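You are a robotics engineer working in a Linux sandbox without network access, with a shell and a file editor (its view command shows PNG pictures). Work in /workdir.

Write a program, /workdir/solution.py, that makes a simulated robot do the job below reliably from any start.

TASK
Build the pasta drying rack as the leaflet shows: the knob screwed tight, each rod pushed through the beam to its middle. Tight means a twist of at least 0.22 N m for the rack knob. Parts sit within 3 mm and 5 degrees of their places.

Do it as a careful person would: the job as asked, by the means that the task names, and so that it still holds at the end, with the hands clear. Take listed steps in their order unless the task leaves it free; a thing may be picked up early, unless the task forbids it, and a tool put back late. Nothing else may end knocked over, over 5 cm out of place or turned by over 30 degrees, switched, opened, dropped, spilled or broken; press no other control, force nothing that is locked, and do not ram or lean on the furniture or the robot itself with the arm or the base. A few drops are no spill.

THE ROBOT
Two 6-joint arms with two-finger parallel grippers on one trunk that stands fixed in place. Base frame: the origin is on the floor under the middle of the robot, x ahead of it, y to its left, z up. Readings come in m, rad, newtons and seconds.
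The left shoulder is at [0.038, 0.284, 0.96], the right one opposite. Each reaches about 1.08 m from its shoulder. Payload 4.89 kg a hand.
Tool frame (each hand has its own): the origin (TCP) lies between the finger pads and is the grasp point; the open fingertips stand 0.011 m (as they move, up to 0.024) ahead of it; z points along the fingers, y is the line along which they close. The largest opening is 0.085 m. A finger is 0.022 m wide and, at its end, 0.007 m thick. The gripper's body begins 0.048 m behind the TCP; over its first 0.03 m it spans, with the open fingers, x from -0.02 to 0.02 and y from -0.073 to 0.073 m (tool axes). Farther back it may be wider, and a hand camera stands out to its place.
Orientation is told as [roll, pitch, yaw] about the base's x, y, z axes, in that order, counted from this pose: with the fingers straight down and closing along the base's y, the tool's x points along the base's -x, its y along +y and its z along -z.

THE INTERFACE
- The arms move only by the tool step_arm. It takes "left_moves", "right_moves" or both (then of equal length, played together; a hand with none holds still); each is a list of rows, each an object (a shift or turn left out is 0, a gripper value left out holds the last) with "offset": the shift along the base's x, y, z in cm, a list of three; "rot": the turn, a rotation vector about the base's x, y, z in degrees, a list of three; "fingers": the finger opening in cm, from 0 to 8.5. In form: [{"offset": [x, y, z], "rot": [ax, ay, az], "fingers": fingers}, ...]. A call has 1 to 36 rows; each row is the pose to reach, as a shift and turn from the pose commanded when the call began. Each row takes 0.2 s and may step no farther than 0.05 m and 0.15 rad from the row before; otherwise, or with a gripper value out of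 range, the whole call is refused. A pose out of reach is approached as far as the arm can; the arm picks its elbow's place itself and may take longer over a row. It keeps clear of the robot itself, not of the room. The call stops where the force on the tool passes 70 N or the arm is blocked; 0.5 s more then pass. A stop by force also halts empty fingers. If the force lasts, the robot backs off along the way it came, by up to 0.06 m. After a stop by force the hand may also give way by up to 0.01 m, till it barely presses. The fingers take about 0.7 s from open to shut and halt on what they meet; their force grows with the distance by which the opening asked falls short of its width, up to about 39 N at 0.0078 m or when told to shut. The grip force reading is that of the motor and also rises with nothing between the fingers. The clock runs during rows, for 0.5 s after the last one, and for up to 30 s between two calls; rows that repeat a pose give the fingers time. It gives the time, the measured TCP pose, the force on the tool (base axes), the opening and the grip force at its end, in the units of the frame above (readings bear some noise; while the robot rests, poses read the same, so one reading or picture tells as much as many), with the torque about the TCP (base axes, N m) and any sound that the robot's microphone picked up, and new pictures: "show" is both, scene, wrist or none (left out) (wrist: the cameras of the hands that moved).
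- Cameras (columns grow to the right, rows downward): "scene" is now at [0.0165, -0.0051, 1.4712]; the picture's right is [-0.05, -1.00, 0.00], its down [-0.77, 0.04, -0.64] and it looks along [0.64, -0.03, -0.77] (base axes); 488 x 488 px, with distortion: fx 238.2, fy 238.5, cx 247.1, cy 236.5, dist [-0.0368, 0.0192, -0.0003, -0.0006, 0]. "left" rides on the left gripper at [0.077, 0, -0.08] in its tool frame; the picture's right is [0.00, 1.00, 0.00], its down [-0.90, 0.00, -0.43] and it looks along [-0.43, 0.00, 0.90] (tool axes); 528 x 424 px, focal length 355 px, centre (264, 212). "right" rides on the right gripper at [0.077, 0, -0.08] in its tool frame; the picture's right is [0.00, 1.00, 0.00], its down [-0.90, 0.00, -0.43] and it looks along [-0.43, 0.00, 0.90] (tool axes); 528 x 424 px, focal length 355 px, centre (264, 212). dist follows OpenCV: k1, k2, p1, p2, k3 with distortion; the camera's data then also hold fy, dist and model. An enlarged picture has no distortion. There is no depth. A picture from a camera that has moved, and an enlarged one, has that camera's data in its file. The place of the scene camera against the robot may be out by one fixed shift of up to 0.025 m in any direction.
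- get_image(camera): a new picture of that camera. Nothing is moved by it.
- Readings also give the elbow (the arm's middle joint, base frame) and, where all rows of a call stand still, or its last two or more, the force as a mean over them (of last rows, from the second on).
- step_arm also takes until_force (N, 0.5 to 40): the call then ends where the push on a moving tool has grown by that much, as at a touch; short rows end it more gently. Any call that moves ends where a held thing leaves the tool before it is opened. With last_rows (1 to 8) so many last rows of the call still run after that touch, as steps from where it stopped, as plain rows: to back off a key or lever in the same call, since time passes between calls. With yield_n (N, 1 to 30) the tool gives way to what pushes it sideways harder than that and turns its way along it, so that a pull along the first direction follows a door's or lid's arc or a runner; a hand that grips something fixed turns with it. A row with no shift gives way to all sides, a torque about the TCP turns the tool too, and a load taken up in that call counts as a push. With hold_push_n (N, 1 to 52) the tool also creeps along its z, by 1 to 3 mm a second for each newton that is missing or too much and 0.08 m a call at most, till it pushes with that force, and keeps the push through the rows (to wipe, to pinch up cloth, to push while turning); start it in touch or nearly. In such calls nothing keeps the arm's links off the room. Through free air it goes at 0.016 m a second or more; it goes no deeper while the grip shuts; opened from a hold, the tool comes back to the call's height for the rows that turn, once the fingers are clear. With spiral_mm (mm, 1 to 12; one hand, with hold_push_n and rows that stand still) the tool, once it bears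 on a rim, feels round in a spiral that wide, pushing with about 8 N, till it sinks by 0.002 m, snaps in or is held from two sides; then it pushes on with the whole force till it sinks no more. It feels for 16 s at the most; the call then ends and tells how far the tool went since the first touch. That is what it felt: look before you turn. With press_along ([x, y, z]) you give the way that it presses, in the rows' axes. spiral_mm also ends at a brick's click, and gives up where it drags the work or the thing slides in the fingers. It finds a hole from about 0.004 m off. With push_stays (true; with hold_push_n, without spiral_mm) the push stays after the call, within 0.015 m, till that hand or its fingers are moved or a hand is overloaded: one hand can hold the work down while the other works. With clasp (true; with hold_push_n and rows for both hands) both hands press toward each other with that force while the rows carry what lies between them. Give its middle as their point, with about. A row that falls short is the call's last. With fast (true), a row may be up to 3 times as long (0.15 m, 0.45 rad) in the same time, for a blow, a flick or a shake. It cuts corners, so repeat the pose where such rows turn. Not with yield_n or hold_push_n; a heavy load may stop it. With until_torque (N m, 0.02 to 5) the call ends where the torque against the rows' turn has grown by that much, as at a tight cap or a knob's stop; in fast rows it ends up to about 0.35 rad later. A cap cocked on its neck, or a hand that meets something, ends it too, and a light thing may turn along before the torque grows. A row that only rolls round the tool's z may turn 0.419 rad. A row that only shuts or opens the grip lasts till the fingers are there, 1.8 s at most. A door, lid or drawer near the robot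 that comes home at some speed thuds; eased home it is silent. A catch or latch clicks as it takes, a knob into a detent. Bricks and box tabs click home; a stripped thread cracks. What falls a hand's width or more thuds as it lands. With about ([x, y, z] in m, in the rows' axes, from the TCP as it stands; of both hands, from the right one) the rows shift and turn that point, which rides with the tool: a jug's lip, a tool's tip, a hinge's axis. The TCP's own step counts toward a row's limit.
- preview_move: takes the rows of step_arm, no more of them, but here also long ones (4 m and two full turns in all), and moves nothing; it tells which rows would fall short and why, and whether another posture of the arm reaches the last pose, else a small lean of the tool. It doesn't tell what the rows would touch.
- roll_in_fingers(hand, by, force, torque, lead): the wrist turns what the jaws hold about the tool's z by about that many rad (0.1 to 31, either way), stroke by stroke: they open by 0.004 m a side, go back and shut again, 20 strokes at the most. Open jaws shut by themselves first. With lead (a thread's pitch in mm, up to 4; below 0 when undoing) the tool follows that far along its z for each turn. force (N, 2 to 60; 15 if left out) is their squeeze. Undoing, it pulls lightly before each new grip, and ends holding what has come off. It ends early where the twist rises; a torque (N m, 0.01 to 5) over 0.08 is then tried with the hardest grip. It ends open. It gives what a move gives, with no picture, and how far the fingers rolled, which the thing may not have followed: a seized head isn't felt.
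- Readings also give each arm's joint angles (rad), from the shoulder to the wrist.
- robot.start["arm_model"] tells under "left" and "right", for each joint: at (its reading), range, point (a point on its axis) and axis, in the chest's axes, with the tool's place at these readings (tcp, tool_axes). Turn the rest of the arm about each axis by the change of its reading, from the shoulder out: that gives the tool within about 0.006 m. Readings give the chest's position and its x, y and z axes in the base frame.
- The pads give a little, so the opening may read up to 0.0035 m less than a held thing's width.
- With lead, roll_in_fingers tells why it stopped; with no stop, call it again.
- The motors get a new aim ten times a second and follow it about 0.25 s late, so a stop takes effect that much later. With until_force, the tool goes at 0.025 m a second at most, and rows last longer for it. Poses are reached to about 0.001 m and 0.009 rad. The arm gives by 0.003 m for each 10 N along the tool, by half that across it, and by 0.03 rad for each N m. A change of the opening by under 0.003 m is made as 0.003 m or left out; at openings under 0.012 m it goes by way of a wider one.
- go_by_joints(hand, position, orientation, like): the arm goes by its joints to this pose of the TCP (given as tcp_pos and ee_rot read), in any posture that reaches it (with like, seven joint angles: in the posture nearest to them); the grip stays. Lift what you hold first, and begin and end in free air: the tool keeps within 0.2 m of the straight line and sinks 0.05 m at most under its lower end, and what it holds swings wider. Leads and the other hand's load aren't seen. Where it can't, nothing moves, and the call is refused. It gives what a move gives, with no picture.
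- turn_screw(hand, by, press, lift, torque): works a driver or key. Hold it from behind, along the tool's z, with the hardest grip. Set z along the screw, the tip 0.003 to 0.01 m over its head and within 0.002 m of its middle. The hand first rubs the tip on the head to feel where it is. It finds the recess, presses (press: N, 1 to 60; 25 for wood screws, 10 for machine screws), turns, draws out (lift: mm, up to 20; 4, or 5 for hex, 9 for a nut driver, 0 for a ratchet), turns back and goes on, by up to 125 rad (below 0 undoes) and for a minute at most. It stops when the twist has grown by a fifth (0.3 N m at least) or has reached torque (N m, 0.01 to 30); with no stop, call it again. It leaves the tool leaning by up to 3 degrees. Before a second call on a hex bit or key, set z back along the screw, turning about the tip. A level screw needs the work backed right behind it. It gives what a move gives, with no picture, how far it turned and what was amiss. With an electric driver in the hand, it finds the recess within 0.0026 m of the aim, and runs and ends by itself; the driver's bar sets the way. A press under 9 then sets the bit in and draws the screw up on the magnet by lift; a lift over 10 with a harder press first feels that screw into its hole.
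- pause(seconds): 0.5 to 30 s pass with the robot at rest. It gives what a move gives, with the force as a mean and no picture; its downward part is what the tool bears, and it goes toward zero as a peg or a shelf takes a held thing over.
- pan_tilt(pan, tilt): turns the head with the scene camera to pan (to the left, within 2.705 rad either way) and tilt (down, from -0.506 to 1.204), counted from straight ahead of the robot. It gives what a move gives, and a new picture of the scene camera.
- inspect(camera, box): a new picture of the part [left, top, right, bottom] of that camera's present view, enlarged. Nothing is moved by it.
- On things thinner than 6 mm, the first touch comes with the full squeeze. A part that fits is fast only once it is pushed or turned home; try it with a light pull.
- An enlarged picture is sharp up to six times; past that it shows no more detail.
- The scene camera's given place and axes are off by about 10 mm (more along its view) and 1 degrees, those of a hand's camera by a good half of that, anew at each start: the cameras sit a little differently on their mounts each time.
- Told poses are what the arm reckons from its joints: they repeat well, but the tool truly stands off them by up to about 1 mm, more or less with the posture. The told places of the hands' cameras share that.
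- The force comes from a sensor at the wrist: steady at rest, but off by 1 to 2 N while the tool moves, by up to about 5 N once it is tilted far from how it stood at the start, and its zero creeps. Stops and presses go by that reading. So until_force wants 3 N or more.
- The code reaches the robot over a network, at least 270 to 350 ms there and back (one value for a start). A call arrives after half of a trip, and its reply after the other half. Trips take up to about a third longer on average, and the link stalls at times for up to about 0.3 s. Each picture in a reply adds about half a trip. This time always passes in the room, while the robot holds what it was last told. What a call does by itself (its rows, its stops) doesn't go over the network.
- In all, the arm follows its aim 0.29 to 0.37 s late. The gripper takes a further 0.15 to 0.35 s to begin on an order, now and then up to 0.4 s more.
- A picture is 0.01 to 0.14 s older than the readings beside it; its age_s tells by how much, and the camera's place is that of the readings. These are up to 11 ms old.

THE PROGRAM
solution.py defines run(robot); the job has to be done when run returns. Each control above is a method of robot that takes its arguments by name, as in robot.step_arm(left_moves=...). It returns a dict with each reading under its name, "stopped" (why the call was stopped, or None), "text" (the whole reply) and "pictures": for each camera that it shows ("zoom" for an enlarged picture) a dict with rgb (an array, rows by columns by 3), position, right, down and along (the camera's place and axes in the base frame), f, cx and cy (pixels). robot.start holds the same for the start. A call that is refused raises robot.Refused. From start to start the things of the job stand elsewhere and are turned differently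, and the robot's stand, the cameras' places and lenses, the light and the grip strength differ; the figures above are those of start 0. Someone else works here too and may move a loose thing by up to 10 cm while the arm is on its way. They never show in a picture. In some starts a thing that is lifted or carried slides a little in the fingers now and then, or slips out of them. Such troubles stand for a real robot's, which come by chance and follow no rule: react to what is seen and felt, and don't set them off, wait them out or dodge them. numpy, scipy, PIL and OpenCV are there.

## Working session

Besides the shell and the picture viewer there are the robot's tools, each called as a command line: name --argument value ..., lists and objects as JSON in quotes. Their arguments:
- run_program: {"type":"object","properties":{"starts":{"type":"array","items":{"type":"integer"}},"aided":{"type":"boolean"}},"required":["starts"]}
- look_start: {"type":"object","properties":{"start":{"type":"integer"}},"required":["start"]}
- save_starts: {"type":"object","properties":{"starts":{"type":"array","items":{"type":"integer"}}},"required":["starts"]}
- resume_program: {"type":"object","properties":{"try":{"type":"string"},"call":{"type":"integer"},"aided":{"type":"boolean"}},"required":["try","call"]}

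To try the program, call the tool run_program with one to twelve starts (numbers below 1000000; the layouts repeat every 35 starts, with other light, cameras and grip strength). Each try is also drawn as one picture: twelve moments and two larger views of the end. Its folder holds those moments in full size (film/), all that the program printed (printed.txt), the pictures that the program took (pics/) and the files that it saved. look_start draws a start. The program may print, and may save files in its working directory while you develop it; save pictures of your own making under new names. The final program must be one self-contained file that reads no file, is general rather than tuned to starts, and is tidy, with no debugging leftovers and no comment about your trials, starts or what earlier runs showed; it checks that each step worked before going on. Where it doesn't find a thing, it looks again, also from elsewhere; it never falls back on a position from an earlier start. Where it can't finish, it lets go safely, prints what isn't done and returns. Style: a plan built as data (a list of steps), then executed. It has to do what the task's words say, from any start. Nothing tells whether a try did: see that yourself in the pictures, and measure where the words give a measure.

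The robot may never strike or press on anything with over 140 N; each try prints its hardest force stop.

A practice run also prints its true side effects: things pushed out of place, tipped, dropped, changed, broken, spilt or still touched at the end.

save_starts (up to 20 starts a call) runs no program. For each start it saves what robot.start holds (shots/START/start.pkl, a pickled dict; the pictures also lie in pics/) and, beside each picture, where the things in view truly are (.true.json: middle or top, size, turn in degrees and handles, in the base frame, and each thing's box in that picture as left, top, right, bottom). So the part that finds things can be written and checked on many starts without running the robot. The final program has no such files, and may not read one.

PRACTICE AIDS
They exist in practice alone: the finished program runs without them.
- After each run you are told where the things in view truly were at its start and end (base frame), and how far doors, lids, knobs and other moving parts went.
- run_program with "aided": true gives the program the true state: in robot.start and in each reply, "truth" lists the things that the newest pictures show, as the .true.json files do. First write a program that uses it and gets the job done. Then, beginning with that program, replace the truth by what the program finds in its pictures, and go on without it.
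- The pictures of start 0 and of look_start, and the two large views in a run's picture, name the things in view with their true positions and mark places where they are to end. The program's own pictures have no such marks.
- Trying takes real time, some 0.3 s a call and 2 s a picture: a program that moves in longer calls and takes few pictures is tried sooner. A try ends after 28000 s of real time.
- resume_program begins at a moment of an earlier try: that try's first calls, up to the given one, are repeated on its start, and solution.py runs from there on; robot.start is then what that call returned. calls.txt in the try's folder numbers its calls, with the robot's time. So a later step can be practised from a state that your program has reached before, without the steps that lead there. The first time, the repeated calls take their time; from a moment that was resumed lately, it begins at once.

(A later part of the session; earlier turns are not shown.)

```bash
cd /workdir/dev && cat h_steps.py
```

```text
# ---------------------------------------------------------------- handling

def locate(bench, hand, thing, rise=0.0005):
    """Measures a loose thing from close by."""
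    view = hand.look(thing.blocks(0.01)).behind(bench.blocks(thing))
    tilt = 0.5 if thing.kind is ROD else 0
    fitted = track(thing.kind.outline, [view], thing.pose, (0.005, 0.005, rise, 0, tilt, 2 if thing.kind.period else 0), 0.005,
                   lattice((0.012, 0.002), (0.012, 0.002), None, None, None, (4, 1) if thing.kind.period else None))
    if min(fitted.support, fitted.weakest + 0.2) < PLAUSIBLE:
        raise Trouble(f"the {thing.kind.name} isn't where it lay")
    thing.pose = fitted.pose


def close_on(hand, kind, place, grasp):
    """Lowers the fingers round a part and shuts them."""
    tool = place @ grasp.tool
    hand.way_out = tool @ shift(z=-LIFT)
    hand.in_vain.append(tool)
    if gap(hand.target, tool)[0] > 0.04 or abs(hand.opening - grasp.opening) > 0.003:
        hand.glide(tool @ shift(z=-0.035), opening=grasp.opening)
    if hand.straight(tool, rest=2, until_force=6):
        if gap(hand.tool, tool)[0] > 0.004:
            raise Trouble(f"the fingers met something on their way to the {kind.name}")
        hand.glide(hand.target @ shift(z=-0.001))
    hand.set_fingers(0)
    if abs(hand.opening - kind.width) > 0.003:
        hand.set_fingers(grasp.opening)
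        raise Trouble(f"the fingers missed the {kind.name}")
    hand.in_vain.pop()
    miss = (inv(tool) @ hand.tool)[:3, 3]
    hand.held, hand.grip, hand.home = kind, shift(-miss[0], 0, -miss[2]) @ inv(grasp.tool), place


def take(bench, pick):
    """Looks at a thing and picks it up, unless it lies too far off for the planned grasp. If it slides, it is laid back."""
    thing, planned = pick.thing, pick.thing.pose
    hand = bench.go(pick.side, planned @ pick.spin @ pick.grasp.tool @ shift(z=-HOVER), OPEN)
    locate(bench, hand, thing, 0.002 if thing.kind is ROD else 0.0005)
    distance, angle = gap(planned, thing.pose)
    if distance > 0.008 or angle > 4:
        return False
    close_on(hand, thing.kind, thing.pose @ pick.spin, pick.grasp)
    bench.loose.remove(thing)
    hand.way_out = shift(z=LIFT) @ hand.target
    hand.glide(hand.way_out, 0.012, rest=1)
    taken = hand.grip
    hand.regard()
    distance, angle = gap(taken, hand.grip)
    if (distance > 0.004 or angle > 6) and thing.pose[2, 2] > 0.9995:
        put(bench, pick.side, hand.home, pick.grasp.opening)
        bench.loose[-1] = thing
        return False
    return True


def put(bench, side, place, opening):
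    """Sets the held thing down."""
    def tool(height):
        return shift(z=height) @ place @ inv(hand.grip)

    hand = bench.hands[side]
    bench.go(side, tool(0.05))
    hand.regard()
    hand.way_out = tool(0.05)
    if not hand.straight(tool(0.012), until_force=6):
        hand.straight(tool(-0.01), 0.002, until_force=4)
    bench.loose.append(Thing(hand.held, place))
    if (hand.tool @ hand.grip)[2, 3] > place[2, 3] + 0.012:
        raise Trouble(f"something lies where the {hand.held.name} is to go")
    hand.let_go(opening)


def lay_down(bench, hand):
    """Lays the held thing back, or on another free spot; if the hand can't set it down flat, just where it is."""
    hand.regard()
    opening = min(OPEN, hand.held.width + 0.014)
    spots, costs = free_spots(bench, hand.held, None, hand.tool[:3, 3])
    if hand.home is not None:
        spots, costs, hand.home = np.vstack([[hand.home], spots]), np.r_[-1, costs], None
    grasp = Grasp(shift(z=0.004) @ inv(hand.grip), opening, 0)
    place = plan_put(hand, grasp, spots, costs, bench.surroundings(None))[1]
    if place is not None:
        put(bench, hand.side, place, opening)
    elif len(spots):
        way = spots[costs.argmin()][:3, 3] - (hand.tool @ hand.grip)[:3, 3]
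        bench.go(hand.side, pose(way * (1, 1, 0)) @ hand.target)
        hand.straight(pose((way[2] - 0.02) * Z) @ hand.target, 0.005, until_force=4)
        hand.let_go(opening)


def carry(bench, pick):
    for side in PARKS.keys() - {pick.side}:
        bench.park(side)
    if take(bench, pick):
        put(bench, pick.side, pick.goal, pick.grasp.opening)


def rehouse(bench, things):
    pick = next(filter(None, (plan_rehouse(bench, thing) for thing in things)), None)
    if not pick:
        raise Trouble(f"neither hand can move the {things[0].kind.name}")
    carry(bench, pick)


def fetch(bench, seat):
    """Takes a part for this seat. Returns the grasp, or None if it first had to be moved or seen anew."""
    if not grasps_into(bench, seat, bench.rack):
        raise Trouble("the rack stands out of reach")
    pick = plan_fetch(bench, seat)
    if not pick:
        return rehouse(bench, bench.lying(seat.kind))
    if seat.kind is ROD:
        steady_rack(bench)
    return pick.grasp if take(bench, pick) else None


def regard(bench, seat, *views):
    """Measures how the part for this seat sits in the fingers, and makes sure that it can be brought in so."""
    hand = bench.hands[seat.side]
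    if not hand.regard(*views):
        raise Trouble(f"the {seat.kind.name} isn't to be seen in the fingers")
    turned = min(gap(inv(grasp.tool), hand.grip)[1] for grasp in TO_BUILD[seat.kind])
    if turned > 25 or turned > 5 and not serves(bench, seat, bench.rack, inv(hand.grip), hand.opening):
        raise Trouble(f"the {seat.kind.name} has turned too far in the fingers")


def sight(bench, hand, over, outline, guess):
    """Measures something on top of the rack from both sides of a pose of the tool."""
    views = []
    for side in (1, -1):
        hand.glide(over @ shift(y=side * SIDE_STEP), rest=3)
        view = hand.look(placed(bench.rack, [upright_block(0.025, 0.025, -0.015, 0.065)]))
        views.append(view.behind(hand.load(view.tool, 0.001)))
    fitted = track(outline, views, guess, (0.003, 0.003, 0.003, 0.2, 0.2, 1), 0.003, lattice(*[(0.012, 0.0015)] * 3))
    if fitted.support < PLAUSIBLE:
        raise Trouble("the top of the rack doesn't look as it should")
    return fitted.pose


def aim_at_socket(bench, seat, over):
    hand = bench.hands[seat.side]
    hand.glide(over, rest=3)
    views = [hand.look(), hand.look(placed(bench.place(POST_SEAT), [lying_block(0.015, 0.03, 0.06)]))]
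    regard(bench, seat, views[1])
    fitted = track(BASE.outline, [view.behind(hand.load(view.tool, 0.001)) for view in views], bench.place(BASE_SEAT),
                   (0.003, 0.003, 0.002, 0.2, 0.2, 1), 0.003, lattice((0.012, 0.002), (0.012, 0.002)))
    if fitted.support < PLAUSIBLE:
        raise Trouble("the base isn't where it stood")
    bench.rack = fitted.pose @ inv(BASE_SEAT.pose)


def aim_at_stud(bench, seat, over):
    hand = bench.hands[seat.side]
    bench.rack = sight(bench, hand, over, rack_outline(bench.built), bench.rack)
    hand.glide(over, rest=2)
    regard(bench, seat)


def lower(bench, seat):
    """Brings the held part over its seat and lowers it till it is home; where it catches, it aims anew."""
    def tool(height, aside=(0, 0)):
        return bench.rack @ shift(*aside, height) @ seat.pose @ inv(hand.grip)

    def height():
        return (inv(bench.rack) @ hand.tool @ hand.grip - seat.pose)[2, 3]

    hand, over = bench.hands[seat.side], seat.entry + seat.hover
    bench.go(seat.side, tool(over + 0.03) if seat is POST_SEAT else tool(over) @ shift(0, SIDE_STEP, -0.005))
    regard(bench, seat)
    for aside in 0.001 * np.array([(0, 0), (0, 0), (1, 0), (-1, 0), (0, 1), (0, -1), (2, 0), (-2, 0)]):
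        (aim_at_socket if seat is POST_SEAT else aim_at_stud)(bench, seat, tool(over))
        hand.way_out = tool(over)
        hand.settle(tool(seat.entry + 0.003, aside), hand.grip[:3, 3], -Z)
        hand.straight(tool(-0.005, aside), 0.003, until_force=5)
        if seat.rest + 0.0015 < height() < seat.entry - 0.01:
            hand.straight(tool(-0.008, aside), 0.002, until_force=12)
        if seat is BEAM_SEAT:
            hand.regard(hand.look().behind(POST_SEAT.blocks(bench.rack, 0.002)[1:]))
        if height() < seat.rest + seat.drop:
            return
        hand.glide(tool(over), 0.005)
    raise Trouble(f"the {seat.kind.name} doesn't go home")


def run_down(hand):
    """Screws the knob down till the twist rises, and draws the fingers back."""
    hand.held = None
    for _ in range(4):
        if hand.call("roll_in_fingers", hand=hand.side, by=25, lead=1.0, force=15, torque=0.08)["stopped"]:
            break
    hand.aim = hand.told
    hand.let_go(0.055)


TIGHT = 0.33   # N m; half as much again as is asked for
STEADYING_PUSH = 15   # N; keeps the rack from turning on the table


def wring(hand):
    """Turns the gripped knob in small steps till the twist says that it is tight."""
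    def step(degrees, push=STEADYING_PUSH):
        hand.call("step_arm", **{f"{hand.side}_moves": [{"rot": [0, 0, -degrees]}] * 3}, hold_push_n=push)
        return float(hand.read("torque")[2])

    zero = (step(0) + step(0)) / 2
    twists, turned = [0.0, 0.0], 0.0
    while np.mean(twists[-2:]) < TIGHT and turned < 75:
        degrees = float(np.clip((TIGHT - max(twists)) / 0.03, 1.5, 8))
        turned += degrees
        twists.append(step(degrees) - zero)
    step(-1.5, 1)
    hand.aim = hand.told
    return np.mean(twists[-2:]) >= TIGHT


def find_beam(bench, view, freedom=(0.005, 0.005, 0.002, 0.5, 0.5, 2), reach=0.005, least=-1):
    """Measures where the rack stands. A view with no more than the least count of points on the beam is passed over."""
    view = view.behind([b for seat in bench.built[3:] for b in seat.blocks(bench.rack, 0.001)])
    moves = lattice(*[(4 * spread, 0.002) if spread else None for spread in freedom[:2]], None, None, None, (3 * freedom[5], 1.5))
    fitted = track(BEAM.outline, [view], bench.place(BEAM_SEAT), freedom, reach, moves)
    if fitted.support > PLAUSIBLE:
        bench.rack = fitted.pose @ inv(BEAM_SEAT.pose)
    elif fitted.count > least:
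        raise Trouble("the beam isn't where it was")


def steady_rack(bench):
    """The left hand takes hold of the post, so that the rack doesn't give way to the rods."""
    if bench.hands["left"].steadying:
        return
    find_beam(bench, bench.go("left", bench.rack @ TOP_VIEW, OPEN).look())
    hold = bench.rack @ STEADY_HOLD
    hand = bench.go("left", hold @ shift(z=-HOVER), 0.06)
    hand.way_out = hand.target
    if hand.straight(hold, 0.005, rest=2, until_force=3):
        raise Trouble("the fingers met something on their way to the post")
    hand.steadying = True
    hand.set_fingers(0)
    if abs(hand.opening - POST.width) > 0.003:
        raise Trouble("the fingers missed the post")


def thread(bench, seat):
    """Aims the held rod at its hole and pushes it in as far as the fingers allow. Returns where its middle then is."""
    def tool(along, up=0.0):
        return bench.place(seat) @ shift(along, 0, up) @ inv(hand.grip)

    hand, touch = bench.hands[seat.side], -ROD_HALF - BEAM_SIDE
    over_beam = [b for other in bench.built if other.kind in (BEAM, ROD) for b in other.blocks(shift(z=SAG) @ bench.rack)]
    bench.go(seat.side, tool(*ROD_WAY[0]), avoid=over_beam)
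    for _ in range(4):
        above = hand.look()
        regard(bench, seat, above)
        find_beam(bench, above.behind(hand.load(above.tool, 0.001)))
        hand.glide([tool(*station) for station in ROD_WAY], rest=3)
        hand.way_out = tool(*ROD_WAY[2])
        whole, near = hand.look(), hand.look(placed(bench.place(seat), [block((-0.04, -0.015, -0.015), (0, 0.015, 0.015))]))
        aimed = hand.grip
        if hand.regard(whole, near) and gap(aimed, hand.grip)[1] < 1:
            find_beam(bench, near.behind(hand.load(near.tool, 0.0005)), (0.002, 0, 0.002, 0, 0, 0), 0.002, 20)
            hand.way_out = tool(ROD_WAY[2][0])
            hand.settle(tool(touch - 0.004), apply(hand.grip, ROD_HALF * X), bench.place(seat)[:3, 0])
            if not hand.straight(tool(touch + 0.012), 0.003, until_force=5):
                hand.straight(tool(-STAND_OFF), 0.005, rest=2, until_force=10)
                offset = (inv(bench.place(seat)) @ hand.tool @ hand.grip)[0, 3]
                if offset > -STAND_OFF - 0.008:
                    return offset
        hand.glide(hand.way_out, 0.008, rest=2)
        hand.way_out = None
        regard(bench, seat)
        hand.glide([tool(*station) for station in ROD_WAY[1::-1]], rest=3)
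    raise Trouble("the rod doesn't go into its hole")


def droop(offset):
    """How a rod tips in its hole: by all the play, once its middle is out of the beam."""
    return turn(Y, np.degrees(PLAY / BEAM_SIDE) * np.sign(offset) * (abs(offset) > BEAM_SIDE))


def rod_offset(views, place):
    """How far the rod in this hole stands off its middle, or None if the views show no rod there."""
    def trial(offset):
        fitted = fit(moved(ROD.outline, shift(offset, 0, -PLAY)), views, place @ droop(offset), (0.01, 0, 0, 0, 0.3, 0.7), 0.003)
        return fitted.support + fitted.weakest, offset + (inv(place) @ fitted.pose)[0, 3]

    merit, offset = max(trial(offset) for offset in np.r_[-0.12:0.121:0.005, -0.012:0.0121:0.002])
    return offset if merit > 1.3 else None


def rod_offsets(bench, seats, lookout):
    view = bench.go("right", lookout @ ROD_VIEW, OPEN).look()
    find_beam(bench, view)
    return [rod_offset([view.behind(bench.blocks(seat))], bench.place(seat)) for seat in seats]


def centre(bench, seat, offset):
    """Takes a rod near its end, holds it level so that it doesn't bind, and slides it to its middle."""
    steady_rack(bench)
    grasp, hold = TO_BUILD[ROD][0], max(-0.1, -0.16 - offset)
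    place = bench.place(seat) @ droop(offset) @ shift(x=offset + hold)
    hand = bench.go(seat.side, place @ grasp.tool @ shift(z=-0.035), grasp.opening)
    close_on(hand, ROD, place, grasp)
    hand.held = None
    level, home = (bench.place(seat) @ shift(x=hold + x) @ inv(hand.grip) for x in (offset, 0))
    hand.straight([level] * 3 + [home], 0.003, rest=2, until_force=5)
    hand.let_go(grasp.opening)


# ---------------------------------------------------------------- the steps
# Each returns True once it has found its work done; else it is called again.

LOOKOUTS = [[("right", (0.76, -0.33, 1.14), 0, 0), ("left", (0.76, 0.33, 1.14), 0, 0), ("left", (0.72, 0.03, 1.14), 0, 0)],
            [("left", (0.6, 0.3, 1.14), -20, 0), ("left", (0.85, 0.35, 1.1), -40, -10),
             ("right", (0.6, -0.25, 1.14), 20, 0), ("right", (0.85, -0.2, 1.12), 40, -10)]]
OFF_MIDDLE = 0.0015


def free_hands(bench):
    """Draws back from close work and lays down what is still held."""
    for side in ("right", "left"):
        hand = bench.hands[side]
        if hand.steadying:
            hand.let_go(0.06)
        way_out, hand.way_out = hand.way_out, None
        if hand.held:
            hand.set_fingers(0)
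            hand.check_load()
        if way_out is not None:
            hand.straight(way_out, 0.008)
        if hand.held:
            lay_down(bench, hand)
    return True


def calibrate(bench, side):
    y = np.sign(PARKS[side][1, 3])
    places = [hand_pose((0.7, 0.5 * y, 0.9), 0, 20), hand_pose((0.65, 0.25 * y, 0.9), 0, 20), hand_pose((0.45, 0.4 * y, 1.0), 0, 20)]
    if not any(bench.go(side, tool, avoid=bench.clutter()).calibrate() for tool in places):
        raise Trouble(f"the {side} camera doesn't make out its fingers")
    return True


def dropped_home(bench, seat):
    """Does the part sit in its seat?"""
    view = bench.go("left", bench.rack @ TOP_VIEW, OPEN, seat.blocks(bench.rack)).look(seat.blocks(bench.rack, 0.03))
    fitted = track(seat.kind.outline, [view], shift(z=seat.rest) @ bench.place(seat), (0.003, 0.003, 0.001, 0.5, 0.5, 1), 0.003,
                   lattice((0.008, 0.002), (0.008, 0.002)))
    off = inv(bench.place(seat)) @ fitted.pose
    return fitted.quality > 0.7 and off[2, 3] < seat.rest + 0.003


def survey(bench):
    if POST_SEAT not in bench.built:
        bench.built = []
    views, (seat, *_) = [], [seat for seat in SEATS if seat not in bench.built] or [None]
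    for lookouts in LOOKOUTS:
        views += [bench.go(side, hand_pose(*view), OPEN, bench.clutter()).look() for side, *view in lookouts]
        missing = bench.take_stock(views)
        if seat in (BEAM_SEAT, SPACER_SEAT, KNOB_SEAT) and missing == [seat.kind.name] and dropped_home(bench, seat):
            bench.built.append(seat)
            return True
        if not missing:
            return True
    raise Trouble(f"not to be found: {', '.join(missing)}")


def gauge(bench):
    (base,) = bench.lying(BASE)
    pick = cheapest(plan_take(bench, side, base, grasp, bench.surroundings(base)) for side in PARKS for grasp in TO_CARRY[BASE])
    if not pick:
        raise Trouble("neither hand reaches the base")
    locate(bench, bench.go(pick.side, base.pose @ pick.spin @ pick.grasp.tool @ shift(z=-HOVER), OPEN), base, 0.005)
    change, bench.top = base.pose[2, 3] - bench.top, base.pose[2, 3]
    for thing in bench.loose:
        if thing is not base:
            thing.pose = shift(z=change) @ thing.pose
    return True


def choose_site(bench):
    """Where the left hand reaches the top of the rack and the right one its holes: where the base is, if that will do."""
    def good(site):
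        return workable(bench, site @ inv(BASE_SEAT.pose))

    if bench.built:
        return True
    (base,) = bench.lying(BASE)
    grid = lattice((0.09, 0.015), (0.15, 0.015), None, None, None, (30, 10))
    costs = norm(grid[:, :3, 3], axis=1) / 0.05 + np.abs(grid[:, 1, 0]) * 3
    sites = shift(0.76, 0.06, bench.top) @ grid[np.argsort(costs)] @ turn(Z, -45)
    footprints = carried(sites, fill(BASE.blocks, 0.03))
    fixed = [b for thing in bench.lying(REST) + bench.lying(ROD) for b in thing.blocks()]
    sites = sites[(bench.inside(footprints) > 0) & (clearance(footprints, fixed) > 0.03)]
    here = [site for site in base.pose @ spins(BASE)[0] if abs(wrap(heading(site[:, 0]) + 45)) < 35 and good(site)]
    site = next(iter(here), None) if here else next((s for s in sites if good(shift(x=0.01) @ s) and good(s)), None)
    if site is None:
        raise Trouble("there is no site for the rack within reach")
    bench.rack = site @ inv(BASE_SEAT.pose)
    return True


def on_site(bench):
    return bench.built or gap(bench.rack_on(bench.lying(BASE)[0].pose), bench.rack)[0] < 0.008


def clear_site(bench):
    in_the_way = [thing for thing in bench.loose if thing.kind not in (BASE, REST)
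                  and clearance(fill(thing.blocks()), BASE_SEAT.blocks(bench.rack)) < 0.02]
    if on_site(bench) or not in_the_way:
        return True
    rehouse(bench, in_the_way)
    return False


def place_base(bench):
    if bench.built:
        return True
    if not on_site(bench):
        (base,) = bench.lying(BASE)
        pick = plan_carry(bench, base, bench.place(BASE_SEAT) @ spins(BASE)[0], np.zeros(4))
        if not pick:
            spots, costs = free_spots(bench, BASE, base, bench.rack[:3, 3])
            pick = plan_carry(bench, base, spots, costs) if len(spots) else None
        if not pick:
            raise Trouble("neither hand can move the base")
        carry(bench, pick)
        locate(bench, bench.hands[pick.side], bench.lying(BASE)[0])
        return False
    (base,) = bench.lying(BASE)
    bench.loose.remove(base)
    bench.rack, bench.built = bench.rack_on(base.pose), [BASE_SEAT]
    return True


def lay_out(bench):
    """Lays the parts for the post and its top where the left hand can take them beside the growing rack."""
    awkward = [thing for seat in before(ROD_SEATS[0]) if seat not in bench.built and not plan_fetch(bench, seat)
               for thing in bench.lying(seat.kind)]
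    pick = next(filter(None, (plan_rehouse(bench, thing) for thing in awkward)), None)
    if pick:
        carry(bench, pick)
    return not pick


def mount(bench, seat):
    if seat in bench.built:
        return True
    grasp, hand = fetch(bench, seat), bench.hands[seat.side]
    if not grasp:
        return False
    lower(bench, seat)
    bench.built.append(seat)
    if seat is KNOB_SEAT and norm(hand.grip[:2, 3]) < 0.001 and norm(hand.grip[:2, 2]) < 0.03:
        run_down(hand)
    else:
        hand.let_go(grasp.opening + 0.008)
    return True


def tighten(bench, seat):
    grasp = TO_BUILD[KNOB][0]
    over = shift(z=0.035) @ bench.place(seat) @ grasp.tool
    hand = bench.go(seat.side, over @ shift(y=SIDE_STEP), OPEN)
    knob = pose(sight(bench, hand, over, KNOB.outline, bench.place(seat))[:3, 3], bench.place(seat)[:3, :3])
    hand.glide(over)
    close_on(hand, KNOB, knob, grasp)
    if knob[2, 3] > bench.place(seat)[2, 3] + 0.0025:
        run_down(hand)
        return False
    hand.held = None
    tight = wring(hand)
    hand.let_go(grasp.opening)
    return tight


def push_rod(bench, seat):
    if seat not in bench.built:
        grasp = fetch(bench, seat)
        if not grasp:
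            return False
        offset = thread(bench, seat)
        bench.built.append(seat)
        bench.hands[seat.side].let_go(grasp.opening)
        centre(bench, seat, offset)
    (offset,) = rod_offsets(bench, [seat], bench.place(seat))
    if offset is None:
        (offset,) = rod_offsets(bench, [seat], bench.place(seat) @ shift(-0.04, 0, 0.05))
    if offset is None:
        bench.built.remove(seat)
        raise Trouble("a rod isn't in its hole")
    if abs(offset) > OFF_MIDDLE:
        centre(bench, seat, offset)
    return abs(offset) <= OFF_MIDDLE


def check_rods(bench):
    offsets = rod_offsets(bench, ROD_SEATS, bench.rack @ turn(Z, 90) @ shift(-0.02, 0, 0.05))
    doubtful = [seat for seat, offset in zip(ROD_SEATS, offsets) if offset is None or abs(offset) > OFF_MIDDLE + 0.0005]
    return all([push_rod(bench, seat) for seat in doubtful])


def park(bench):
    for side in ("right", "left"):
        bench.park(side)
    return True


# ---------------------------------------------------------------- the plan

Step = namedtuple("Step", "title action arguments renewed", defaults=((), False))   # renewed: done anew after any trouble

PLAN = [
    Step("free the hands", free_hands, renewed=True),
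    Step("find how the left camera sits", calibrate, ["left"]),
    Step("find how the right camera sits", calibrate, ["right"]),
    Step("find the parts", survey, renewed=True),
    Step("measure the table's height", gauge),
    Step("choose a site for the rack", choose_site, renewed=True),
    Step("clear the site", clear_site, renewed=True),
    Step("set the base on the site", place_base, renewed=True),
    Step("lay the parts ready", lay_out, renewed=True),
    Step("stand the post in the socket", mount, [POST_SEAT]),
    Step("lay the beam on the post", mount, [BEAM_SEAT]),
    Step("put the spacer ring on the stud", mount, [SPACER_SEAT]),
    Step("screw the knob on", mount, [KNOB_SEAT]),
    Step("tighten the knob", tighten, [KNOB_SEAT]),
    *[Step(f"push the {which} {pair} rod to its middle", push_rod, [seat])
      for (pair, which), seat in zip(product(("inner", "middle", "outer"), ("first", "second")), ROD_SEATS)],
    Step("check all rods", check_rods),
    Step("take the hands away", park),
]
ROUNDS, PATIENCE = 8, 12   # calls of one step; troubles in all


def attempt(robot, bench, step):
    try:
        if any(step.action(bench, *step.arguments) for _ in range(ROUNDS)):
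            return True
        print(f"{step.title}: it doesn't come right")
    except (Trouble, robot.Refused) as trouble:
        print(f"{step.title}: {trouble}")
    except (ValueError, IndexError, cv2.error) as error:
        print(f"{step.title}: it can't be worked out ({error})")
    return False


def run(robot):
    bench, todo, troubles = Bench(robot), list(PLAN), 0
    while todo and troubles < PATIENCE:
        if attempt(robot, bench, todo[0]):
            todo.pop(0)
        else:
            troubles += 1
            todo = [step for step in PLAN if step in todo or step.renewed]
    if not todo:
        print("The rack is built.")
        return
    for step in (PLAN[0], PLAN[-1]):
        any(attempt(robot, bench, step) for _ in range(3))
    print("Not done:", "; ".join(step.title for step in todo if not step.renewed))
```

```bash
cd /workdir/dev && cat x_log.py x_drop.py x_keys.py b.sh build.py lg.sh vl.py ed.py t_d2.py t_d3.py t_d4.py dry.py
```

```text
# ---- dev harness
import pickle, time, os
np.set_printoptions(precision=4, suppress=True, linewidth=200)
DEV = dict(calls=0, pics=0, truth={}, rods=[], bench=None)
def log(*a):
    with open('log.txt', 'a') as f: _print(f"[{DEV['calls']}]", *a, file=f)
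def P6(T):
    return 'mm %s deg %s' % (np.round(T[:3, 3] * 1000, 1), np.round(np.degrees(rotvec(T)), 1))
_print = print
def print(*a):
    _print(f"[{DEV['calls']}]", *a); log('PRINT', *a)
_call = Hand.call
def call(self, control, **kw):
    r = _call(self, control, **kw)
    DEV['calls'] += 1
    if control not in ('get_image', 'inspect'):
        opts = ' '.join(f"{k[:11]}={len(v) if 'moves' in k else v}" for k, v in kw.items())
        extra = [l for l in r['text'].split('\n') if not l.startswith(('left_', 'right_', 'clock', 'chest', 'head', 'truth', 'left joints', 'right joints', 'stopped'))]
        log('   ', control, opts, 't', r.get('clock'), 'at', self.read('tcp_pos'), 'F', self.read('mean force') if control == 'pause' else self.read('wrist_force'), 'M', self.read('torque'), 'o', self.read('opening'), self.read('grip_force'), (r['stopped'] or '')[:110], *extra)
    for t in r.get('truth') or []:
        now = (np.array(t['centre']), t['yaw'], t['tilt'])
        olds = DEV['truth'].setdefault(t['name'], [])
        if not any(norm(o[0] - now[0]) < 0.0015 and abs(wrap(o[1] - now[1])) < 3 and abs(o[2] - now[2]) < 2 for o in olds):
            log('TRUE', t['name'], t['centre'], t['yaw'], t['tilt'])
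            DEV['truth'][t['name']] = (olds if t['name'] == 'drying rod' else []) + [now]
    DEV['last'] = r.get('truth')
    return r
Hand.call = call
def draw(view, outline, frame, img, col, scale):
    for p in visible_outline(view, outline, frame)[1]:
        cv2.circle(img, tuple(int(k) for k in np.round(((p + 0.5) * scale - 0.5) * 8)), 6, col, -1, cv2.LINE_AA, 3)
_track = track
def track(outline, views, guess, freedom, reach, moves, carriers=None):
    import sys
    f = _track(outline, views, guess, freedom, reach, moves, carriers)
    v = views[-1]; c = carriers[-1] if carriers else np.eye(4)
    img = cv2.resize(v.rgb.clip(0, 255).astype(np.uint8), None, fx=1.5, fy=1.5, interpolation=cv2.INTER_CUBIC)
    draw(v, outline, c @ guess, img, (0, 255, 255), 1.5); draw(v, outline, c @ f.pose, img, (255, 0, 255), 1.5)
    DEV['pics'] += 1
    who = sys._getframe(1)
    if who.f_code.co_name in ('sought', '<genexpr>', '<listcomp>'): return f
    what = outline.__name__[:-8]
    name = f"f{DEV['calls']:03d}_{DEV['pics']:03d}_{who.f_code.co_name}_{what[:6].strip()}"
    cv2.imwrite(name + '.jpg', img[..., ::-1])
    log('  fit', name, 'S %.2f W %.2f' % (f.support, f.weakest), f.count, 'moved', P6(inv(guess) @ f.pose), '' if carriers else 'at %s %.1f' % (np.round(f.pose[:3, 3], 4), heading(f.pose[:, 0])))
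    return f
_find_grip = find_grip
def find_grip(kind, grip, views):
    f = _find_grip(kind, grip, views); v = views[-1]
    img = cv2.resize(v.rgb.clip(0, 255).astype(np.uint8), None, fx=1.5, fy=1.5, interpolation=cv2.INTER_CUBIC)
    draw(v, kind.outline, v.tool @ grip, img, (0, 255, 255), 1.5); draw(v, kind.outline, v.tool @ f.pose @ grip, img, (255, 0, 255), 1.5)
    DEV['pics'] += 1
    name = f"f{DEV['calls']:03d}_{DEV['pics']:03d}_regard_{kind.name[:6].strip()}"
    cv2.imwrite(name + '.jpg', img[..., ::-1])
    log('  fit', name, 'S %.2f W %.2f' % (f.support, f.weakest), f.count, 'moved', P6(inv(PINCH) @ f.pose @ PINCH))
    return f
_look = Hand.look
def look(self, points=None):
    v = _look(self, points)
    b = DEV['bench']
    pickle.dump(dict(png=cv2.imencode('.png', v.rgb.astype(np.uint8))[1], f=v.f, cx=v.centre[0] + 0.5, cy=v.centre[1] + 0.5, camera=v.camera, tool=v.tool, opening=self.opening,
                     side=self.side, grip=self.grip, held=self.held and self.held.name, truth=DEV['last'], rack=b.rack, top=b.top, built=[SEATS.index(s) for s in b.built],
                     loose=[(t.kind.name, t.pose) for t in b.loose]), open(f"v{DEV['calls']:03d}.pkl", 'wb'))
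    return v
Hand.look = look
_find_mount = find_mount
def find_mount(shots):
    m, s = _find_mount(shots); log('mount S %.2f' % s, P6(inv(NOMINAL_MOUNT) @ m)); return m, s
_attempt = attempt
def attempt(robot, bench, step):
    DEV['bench'] = bench
    if DEV.get('skip'):
        DEV['skip'] -= 1
        return True
    log('STEP', step.title, 't', bench.hands['left'].readings['clock'])
    KN = lambda k: k and k.name
    pickle.dump(dict(step=step.title, top=bench.top, edges=bench.edges, back=bench.back, rack=bench.rack, built=[SEATS.index(s) for s in bench.built],
                     loose=[(t.kind.name, t.pose) for t in bench.loose], readings={k: v for k, v in bench.hands['left'].readings.items() if k not in ('pictures', 'truth')},
                     hands={s: dict(lens=h.lens and {k: (v.shape if k == 'rgb' else v) for k, v in h.lens.items()}, mount=h.mount, offset=h.offset, aim=h.aim, held=KN(h.held),
                                    grip=h.grip, home=h.home, way_out=h.way_out, steadying=h.steadying) for s, h in bench.hands.items()}), open(f"ck{DEV['calls']:03d}.pkl", 'wb'))
    return _attempt(robot, bench, step)
_stock = Bench.take_stock
def take_stock(self, views):
    m = _stock(self, views)
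    log('stock', 'top %.4f' % self.top, 'missing', m, *['%s %s %d;' % (t.kind.name, np.round(t.pose[:3, 3], 3), heading(t.pose[:, 0])) for t in self.loose]); return m
Bench.take_stock = take_stock
_take = take
def take(bench, pick):
    log('take', pick.thing.kind.name, pick.side, 'cost %.1f' % pick.cost, 'opening', pick.grasp.opening, 'spin', P6(pick.spin), 'goal', pick.goal is not None and P6(pick.goal))
    return _take(bench, pick)
_let_go = Hand.let_go
def let_go(self, opening):
    b = DEV['bench']
    if self.held and b.built and b.built[-1].kind is self.held: log('let go', self.held.name, P6(inv(b.place(b.built[-1])) @ self.tool @ self.grip))
    return _let_go(self, opening)
Hand.let_go = let_go
_Bench = Bench
def restore(robot):
    import zlib, base64
    st = pickle.loads(zlib.decompress(base64.b64decode(STATE)))
    K = {k.name: k for k in (BASE, REST, BEAM, POST, ROD, KNOB, SPACER)}
    class R: start = {**st['readings'], **robot.start}
    b = _Bench(R)
    b.top, b.edges, b.back, b.rack = (st[k] for k in ('top', 'edges', 'back', 'rack'))
    b.built, b.loose = [SEATS[k] for k in st['built']], [Thing(K[n], p) for n, p in st['loose']]
    for s, h in b.hands.items():
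        h.__dict__.update(st['hands'][s], robot=robot)
        h.held = K.get(h.held)
        if h.lens: h.lens['rgb'] = np.zeros(h.lens['rgb'], np.uint8)
    DEV['bench'] = b
    return b, [s.title for s in PLAN].index(st['step'])
_run = run
def run(robot):
    global Bench
    if 'STATE' in globals():
        b, k = restore(robot)
        if 'experiment' in globals() and experiment(robot, b) is False: return
        Bench = lambda robot: b
        DEV['skip'] = k
    _run(robot)
_rod_offset = rod_offset
def rod_offset(views, place):
    o = _rod_offset(views, place); log('rod offset', o and round(o * 1000, 1)); return o


# ---- dev: drop experiment (own releases) on some starts
def toss(bench, side, goal, rng):
    hand = bench.hands[side]; play = Hand.play; got = []
    def rec(self, tools, opening=None, **o):
        if self is hand and self.held: got.extend(tools); return None
        return play(self, tools, opening, **o)
    Hand.play = rec
    try: bench.go(side, goal)
    finally: Hand.play = play
    n = int(np.clip(rng.uniform(0.3, 1.1) * len(got), 4, len(got)))
    tools = (got + [got[-1]] * 3)[:n]
    if len(tools) > 26: hand.play(tools[:-20]); tools = tools[-20:]
    way = [t @ inv(hand.offset) for t in tools]
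    rows = [{"offset": (100 * (to[:3, 3] - hand.aim[:3, 3])).tolist(), "rot": np.degrees(rotvec(to @ inv(hand.aim))).tolist()} for to in way]
    rows[-4]['fingers'] = 100 * (hand.held.width + 0.005)
    kind, hand.held = hand.held, None
    hand.call('step_arm', **{side + '_moves': rows})
    hand.aim = hand.told
    log('TOSS', kind.name, 'from', np.round(hand.tool[:3, 3], 3))
    for k in range(2):
        hand.call('pause', seconds=1.5)
    return kind.name, hand.tool[:3, 3]
def drops(robot, rng):
    bench = Bench(robot)
    for step in PLAN[:[s.title for s in PLAN].index('lay the beam on the post')]:
        if not attempt(robot, bench, step): return
    Bench.go.__defaults__ = (None, bench.clutter()[1:])
    out = []
    for seat in (BEAM_SEAT, SPACER_SEAT, KNOB_SEAT, ROD_SEATS[0], ROD_SEATS[3]):
        try:
            pick = None
            for _ in range(3):
                pick = plan_fetch(bench, seat)
                if pick and take(bench, pick): break
            hand = bench.hands[seat.side]
            if not hand.held: continue
            goal = bench.place(seat) @ shift(ROD_WAY[0][0], 0, ROD_WAY[0][1]) @ inv(hand.grip) if seat.kind is ROD else \
                shift(z=seat.entry + seat.hover + 0.012) @ bench.place(seat) @ inv(hand.grip) @ shift(0, SIDE_STEP, -0.005)
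            out.append(toss(bench, seat.side, goal, rng))
        except Trouble as t:
            print(t); attempt(robot, bench, PLAN[0])
    pickle.dump(out, open('tossed.pkl', 'wb'))
    log('VIEWS')
    for side, *view in LOOKOUTS[0] + LOOKOUTS[1]:
        bench.go(side, hand_pose(*view), OPEN, bench.clutter()).look()
    c = bench.rack[:3, 3] * (1, 1, 0) + bench.top * Z
    for side, yaw in (('left', -70), ('left', 0), ('right', 70)):
        try: bench.go(side, pose(c) @ turn(Z, yaw) @ hand_pose((-0.17, 0, 0.22), 0, -10), OPEN, bench.clutter()).look()
        except Trouble as t: print(t)
    for t in [t for t in DEV['last'] if t['name'] in ('rack knob', 'rack beam', 'spacer ring')]:
        for dy in (0, 0.05):
            try: bench.go('left', hand_pose(np.array(t['centre']) + (0, dy, 0.09), -20), OPEN, bench.clutter()[1:]).look()
            except Trouble as e: print(e)
    park(bench)
_run2 = run
def run(robot):
    key = int(abs(robot.start['left_tcp_pos'][0] * 1e4 + robot.start['right_tcp_pos'][1] * 1e5))
    if key in KEYS: return drops(robot, np.random.default_rng(key))
    _run2(robot)
KEYS = [29613, 33652, 33058, 30701, 20540, 35210, 22435]
cd /workdir/dev; python build.py a_geom.py b_vision.py c_parts.py d_arm.py e_hand.py f_find.py g_bench.py h_steps.py "$@"; wc -l ../solution.py; date
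"""usage: build.py out files... [--state ckpt]"""
import sys,base64,zlib
args=sys.argv[1:]
state=None
if '--state' in args:
    k=args.index('--state'); state=args[k+1]; args=args[:k]+args[k+2:]
s=''.join(open('/workdir/dev/'+f).read() for f in args)
if state: s+='\nSTATE=%r\n'%base64.b64encode(zlib.compress(open(state,'rb').read())).decode()
open('/workdir/solution.py','w').write(s)
compile(s,'solution.py','exec')
# lg.sh run_start from to [all]
f=/workdir/runs/$1/log.txt
awk -F'[][]' -v a=$2 -v b=$3 '$2>=a && $2<=b' $f | sed 's/step_arm //; s/right_moves/R/; s/left_moves/L/; s/(\(right\|left\) hand).*//; s/  */ /g' | if [ -z "$4" ]; then grep -v '^\[[0-9]*\] \(L=\|R=\|pause\)' ; else sed 's/ M \[[^]]*\] o/ o/'; fi | cut -c1-${W:-170}
"""loads the program's names and saved views"""
import sys,os,pickle,time,glob
G=globals(); exec(compile(''.join(open(f'/workdir/dev/{f}.py').read() for f in 'a_geom b_vision c_parts d_arm e_hand f_find g_bench h_steps'.split()),'sol','exec'),G)
np.set_printoptions(precision=3,suppress=True,linewidth=170)
KINDS={k.name:k for k in (BASE,REST,BEAM,POST,ROD,KNOB,SPACER)}
def load(p):
    d=pickle.load(open(p if p.startswith('/') else '/workdir/runs/'+p,'rb'))
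    v=View(dict(rgb=cv2.imdecode(d['png'],1),f=d['f'],cx=d['cx'],cy=d['cy']),d['camera'],d['tool'],placed(d['tool'],finger_screens(d['opening'])))
    return v,d
def P6(T): return '%s %s'%(np.round(T[:3,3]*1000,1),np.round(np.degrees(rotvec(T)),1))
def show(view,items=(),scale=1.5):
    img=cv2.resize(view.rgb.clip(0,255).astype(np.uint8),None,fx=scale,fy=scale,interpolation=cv2.INTER_CUBIC)
    for (o,f),col in zip(items,[(255,0,255),(0,255,255),(255,0,0),(0,0,255)]*9):
        for p in visible_outline(view,o,f)[1]:
            cv2.circle(img,tuple(int(k) for k in np.round(((p+0.5)*scale-0.5)*8)),7,col,-1,cv2.LINE_AA,3)
    return img
def save(imgs,cols=2,name='/workdir/pics/m.png'):
    imgs=list(imgs); imgs+=[imgs[0]*0]*(-len(imgs)%cols)
    cv2.imwrite(name,np.vstack([np.hstack(imgs[k:k+cols]) for k in range(0,len(imgs),cols)])[...,::-1])
def bench_at(p):
    st=pickle.load(open('/workdir/runs/'+p,'rb'))
    class R: start=st['readings']
    b=Bench(R); b.top,b.edges,b.back,b.rack=(st[k] for k in('top','edges','back','rack'))
    b.built,b.loose=[SEATS[k] for k in st['built']],[Thing(KINDS[n],q) for n,q in st['loose']]
    for s,h in b.hands.items():
        h.__dict__.update(st['hands'][s]); h.held=KINDS.get(h.held)
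    return b
def sub(p,old,new):
    s=open('/workdir/dev/'+p).read()
    assert s.count(old)==1,(p,s.count(old),old)
    open('/workdir/dev/'+p,'w').write(s.replace(old,new))
def between(p,a,b,new):
    s=open('/workdir/dev/'+p).read()
    assert s.count(a)==1,(p,s.count(a),a)
    i=s.index(a); j=s.index(b,i+1) if b else len(s)
    open('/workdir/dev/'+p,'w').write(s[:i]+new+s[j:])
from vl import *
CASES={0:165,2:163,3:141,9:140,12:148,13:139}
def case(s):
    fs=[f for f in sorted(glob.glob(f'/workdir/runs/021_start{s}/v*.pkl')) if int(f[-7:-4])>CASES[s]]
    vs=[load(f) for f in fs]; tr={}
    for v,d in vs:
        for t in d['truth'] or []:
            k=t['name'] if t['name']!='drying rod' else 'rod%s'%np.round(t['centre'][:2],2)
            tr[k]=t
    return vs,tr
if __name__=='__main__':
    for s in CASES:
        vs,tr=case(s); print(s,len(vs),vs[0][1]['built'],vs[0][1]['rack'][:3,3])
        for k,t in tr.items():
            if not (k.startswith('rod[') and abs(t['centre'][2]-0.757)<0.001 and t['tilt']==90) and k not in('rod rest','rack post','pasta rack base'): print('   ',k,t['centre'],t['yaw'],t['tilt'])
from t_d2 import *
rng=np.random.default_rng(0)
NM={'rack beam':BEAM,'spacer ring':SPACER,'rack knob':KNOB}
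imgs=[]
for s in map(int,sys.argv[2:]):
    vs,tr=case(s); R=vs[0][1]['rack']; top=vs[0][1]['top']
    for k,t in tr.items():
        kind=NM.get(k,ROD if k.startswith('rod[') else None)
        if kind is None or kind.name[:3] not in sys.argv[1] or t['centre'][2]<0.7 or kind is ROD and abs(t['centre'][2]-0.757)<0.001 and t['tilt']==90: continue
        c=np.array(t['centre']); blocks=POST_SEAT.blocks(R,0.002)+BASE_SEAT.blocks(R)[1:]
        views=[v.behind(blocks) for v,d in vs]
        pts=c+(np.array([turn(Z,t['yaw']+90*(kind is ROD))[:3,0]])*np.linspace(-1,1,7)[:,None]*(0.1 if kind.period else 0.01))
        good=[(np.mean(v.sees(pts))**2/norm(v.camera[:3,3]-c),i) for i,v in enumerate(views) if np.mean(v.sees(pts))>0.5]
        good.sort(reverse=True); i=good[0][1]; u=lambda i:(views[i].camera[:3,3]-c)/norm(views[i].camera[:3,3]-c)
        j=next((j for _,j in good if u(i)@u(j)<0.97),None)
        if j is None: print(s,k,'no pair'); continue
        at=pose((*(c[:2]+rng.uniform(-0.008,0.008,2)),top+kind.level+kind.blocks[0].frame[2,3]))@turn(Z,t['yaw']+90*(kind is ROD)+rng.uniform(-2,2))
        t0=time.process_time(); fits=recognise(kind,[views[i],views[j]],at); fits.sort(key=lambda f:-(f.support+f.weakest))
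        def D(f):
            m=(f.pose@kind.blocks[0].frame); return 'S%.2f W%.2f n%d err%s tilt %d'%(f.support,f.weakest,f.count,np.round((m[:3,3]-c)*1000).astype(int),np.degrees(np.arccos(np.clip(m[2,0 if kind is ROD else 2],-1,1))))
        print(s,k,'true tilt',t['tilt'],'d %.2f %.2f'%(norm(views[i].camera[:3,3]-c),norm(views[j].camera[:3,3]-c)),'cpu %.0f |'%(time.process_time()-t0),' | '.join(D(f) for f in fits[:3]),flush=True)
        for q in (i,j):
            im=show(views[q],[(kind.outline,fits[0].pose)],2); p=(views[q].pixels(c)*2).astype(int); h=int(np.clip(views[q].f*2*(0.15 if kind.period else 0.035)/norm(views[q].camera[:3,3]-c),20,500))
            im=cv2.copyMakeBorder(im,500,500,500,500,0)[p[1]+500-h:p[1]+500+h,p[0]+500-h:p[0]+500+h]; imgs.append(cv2.resize(im,(320,320),interpolation=cv2.INTER_AREA))
save(imgs,4,f'/workdir/pics/m_{sys.argv[1][:3]}.png')
from t_d2 import *
NM={'rack beam':BEAM,'spacer ring':SPACER,'rack knob':KNOB}
imgs=[]
for s in map(int,sys.argv[1:]):
    vs,tr=case(s); d=vs[0][1]
    ck=sorted(glob.glob(f'/workdir/runs/021_start{s}/ck*.pkl'))[-1]
    b=bench_at(ck[len('/workdir/runs/'):]); b.rack,b.built=d['rack'],SEATS[:2]
    for nv in (3,7):
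        views=[v for v,_ in vs[:nv]]
        missing=b.take_stock(views)
        print(s,nv,'missing',missing)
        for k,t in tr.items():
            kind=NM.get(k,ROD if k.startswith('rod[') else None); c=np.array(t['centre'])
            if kind is None or c[2]<0.7 or kind is ROD and abs(c[2]-0.757)<0.001 and t['tilt']==90: continue
            dist=min([norm((x.blocks()[0].frame[:3,3]-c)[:2]) for x in b.lying(kind)]+[1])
            if dist<0.02: continue
            known=[x for x in b.loose if x.kind is REST or min(norm((x.blocks()[0].frame[:3,3]-u['centre'])[:2]) for u in tr.values())<0.02]+[Thing(se.kind,b.place(se)) for se in b.built[1:]]
            screens=[bl for x in known for bl in x.blocks(0.003)]+BASE_SEAT.blocks(b.rack,0.003)[not kind.period:]
            c2=[(at@kind.blocks[0].frame,l) for at,l in suspects(kind,[v.behind(screens) for v in views],b.top,b.edges)]
            print('   ',k,c,'NOT FOUND (%d); cands'%(1000*dist),' '.join('%s%.2f'%('*%d:'%(1000*norm((m[:3,3]-c)[:2])) if norm((m[:3,3]-c)[:2])<0.05 else '(%.2f %.2f)'%tuple(m[:2,3]),l) for m,l in c2),flush=True)
            #.append(cv2.cvtColor((plan[::-1,::-1]*255).astype(np.uint8),cv2.COLOR_GRAY2RGB))
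#,2,f'/workdir/pics/m{sys.argv[1]}.png')
"""Runs the program against a perfect kinematic robot without pictures, on the surveyed layouts."""
import sys,os,pickle,time,traceback
G={}; exec(compile(''.join(open(f'/workdir/dev/{f}.py').read() for f in 'a_geom b_vision c_parts d_arm e_hand f_find g_bench h_steps'.split()),'sol','exec'),G); globals().update(G)
np.set_printoptions(precision=3,suppress=True,linewidth=170)
KINDS={k.name:k for k in (BASE,REST,BEAM,POST,ROD,KNOB,SPACER)}
class Fake:
    class Refused(Exception): pass
    def __init__(s,rd):
        s.start=rd; s.rd=dict(rd); s.arm={h:Arm(rd['arm_model'][h],rd['chest position']) for h in('left','right')}
        s.T={h:pose(rd[h+'_tcp_pos'],Rotation.from_euler('xyz',rd[h+'_ee_rot']).as_matrix())@DOWN for h in s.arm}
        s.t=0; s.pics=0; s.width=0; s.tq=0; s.notes=[]; s.floor=None; s.least=9
    def reply(s,**k):
        for h,T in s.T.items():
            s.rd[h+'_tcp_pos']=T[:3,3].tolist(); s.rd[h+'_ee_rot']=Rotation.from_matrix((T@DOWN)[:3,:3]).as_euler('xyz').tolist()
            s.rd[h+'_joint angles']=np.insert(s.arm[h].solve([T])[0][0],2,0).tolist(); s.rd[h+'_torque']=[0,0,s.tq]; s.rd[h+'_mean force']=[0,0,0]
        s.t+=0.85
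        return {**s.rd,'stopped':None,'text':'',**k}
    def step_arm(s,**kw):
        for h in s.T:
            T0=s.T[h]; assert len(kw.get(h+'_moves',[]))<=36
            for r in kw.get(h+'_moves',[]):
                T=pose(T0[:3,3]+np.array(r.get('offset',[0,0,0]))/100,cv2.Rodrigues(np.radians(r.get('rot',[0.,0,0])))[0]@T0[:3,:3])
                d,a=gap(T,s.T[h]); assert d<0.05 and a<8.59,(d,a)
                s.t+=max(0.2,d/0.025 if 'until_force' in kw else 0)
                if 'hold_push_n' in kw: s.tq+=a*0.01
                q,ok=s.arm[h].solve([T])
                if not ok[0]: s.notes.append(f'OUT OF REACH {h} {T[:3,3]} {q}')
                s.least=min(s.least,q[0,2])
                s.T[h]=T
                if 'fingers' in r: s.rd[h+'_opening']=r['fingers']/100 or (0.024 if h=='left' and T[2,2]>-0.3 else s.width)
        return s.reply()
    def pause(s,**kw): return s.reply()
    def roll_in_fingers(s,**kw): s.t+=160; return s.reply(stopped='twist')
    def pic(s,h):
        C=s.T[h]@NOMINAL_MOUNT; s.pics+=1; s.t+=0.5
        return dict(rgb=np.zeros((424,528,3),np.uint8),f=355,cx=264,cy=212,position=C[:3,3],right=C[:3,0],down=C[:3,1],along=C[:3,2])
    def get_image(s,camera): return dict(pictures={camera:s.pic(camera)},text='',stopped=None)
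    def inspect(s,camera,box): return dict(pictures={'zoom':s.pic(camera)},text='',stopped=None)
G['track']=lambda o,v,guess,*a:Fit(guess,1.0,1.0,100)
G['rod_offset']=lambda *a:0.0
G['find_mount']=lambda shots:(NOMINAL_MOUNT,1.0)
_close,_carry=close_on,carry
def P(T): return '(%.2f %.2f %d)'%(T[0,3],T[1,3],heading(T[:,0]))
def dry(st,lay=None,verbose=False):
    lay=lay or pickle.load(open(f'/workdir/dev/lay/{st}.pkl','rb'))
    r=Fake(pickle.load(open(f'/workdir/shots/{st}/start.pkl','rb'))); B=[]; snaps=[]
    def stock(b,views):
        if b.edges is None:
            B.append(b); b.top,b.edges,b.back=lay['top'],lay['edges'],lay['back']; b.loose=[Thing(KINDS[n],p) for n,p in lay['loose']]
            snaps.append([(t.kind.name,t.pose) for t in b.loose])
        elif b.rack is not None and not b.built and not b.lying(BASE): b.loose.append(Thing(BASE,b.place(BASE_SEAT)))
        return []
    Bench.take_stock=stock
    def close(hand,kind,place,grasp):
        r.width=kind.width; r.tq=0; _close(hand,kind,place,grasp)
        tilt=np.degrees(np.arccos(min(1,-hand.tool[2,2])))+0.3
        if kind is ROD: r.notes.append('r%d%s'%(tilt,'' if grasp.opening>0.025 else '!%d'%(1000*grasp.opening)))
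        elif grasp.opening<FINGERS[kind][0][1]: r.notes.append('tight')
        if kind is POST and abs(tilt-45)<1 and B[0].built and len(snaps)==1: snaps.append([(t.kind.name,t.pose) for t in B[0].loose]+[('base',B[0].place(BASE_SEAT))])
    def car(b,p):
        r.notes.append('%s:%s%d>%s'%(p.thing.kind.name[:4],p.side[0],np.degrees(np.arccos(-p.grasp.tool[2,2])),P(p.goal))); _carry(b,p)
    G['close_on'],G['carry']=close,car
    out=[]; G['print']=lambda *a:out.append(' '.join(map(str,a)))
    t0=time.process_time(); run(r)
    print(st,'t%d pics%d cpu%d elbow%.2f'%(r.t,r.pics,time.process_time()-t0,r.least),'site',P(B[0].rack) if B[0].rack is not None else None,*r.notes[:16],*[o for o in out[:3] if 'is built' not in o],flush=True)
    pickle.dump((snaps,lay['edges']),open(f'/tmp/snap{st}.pkl','wb'))
    return not out[:-1] and 'is built' in out[-1]
if __name__=='__main__':
    for st in map(int,sys.argv[1:]): dry(st)
```

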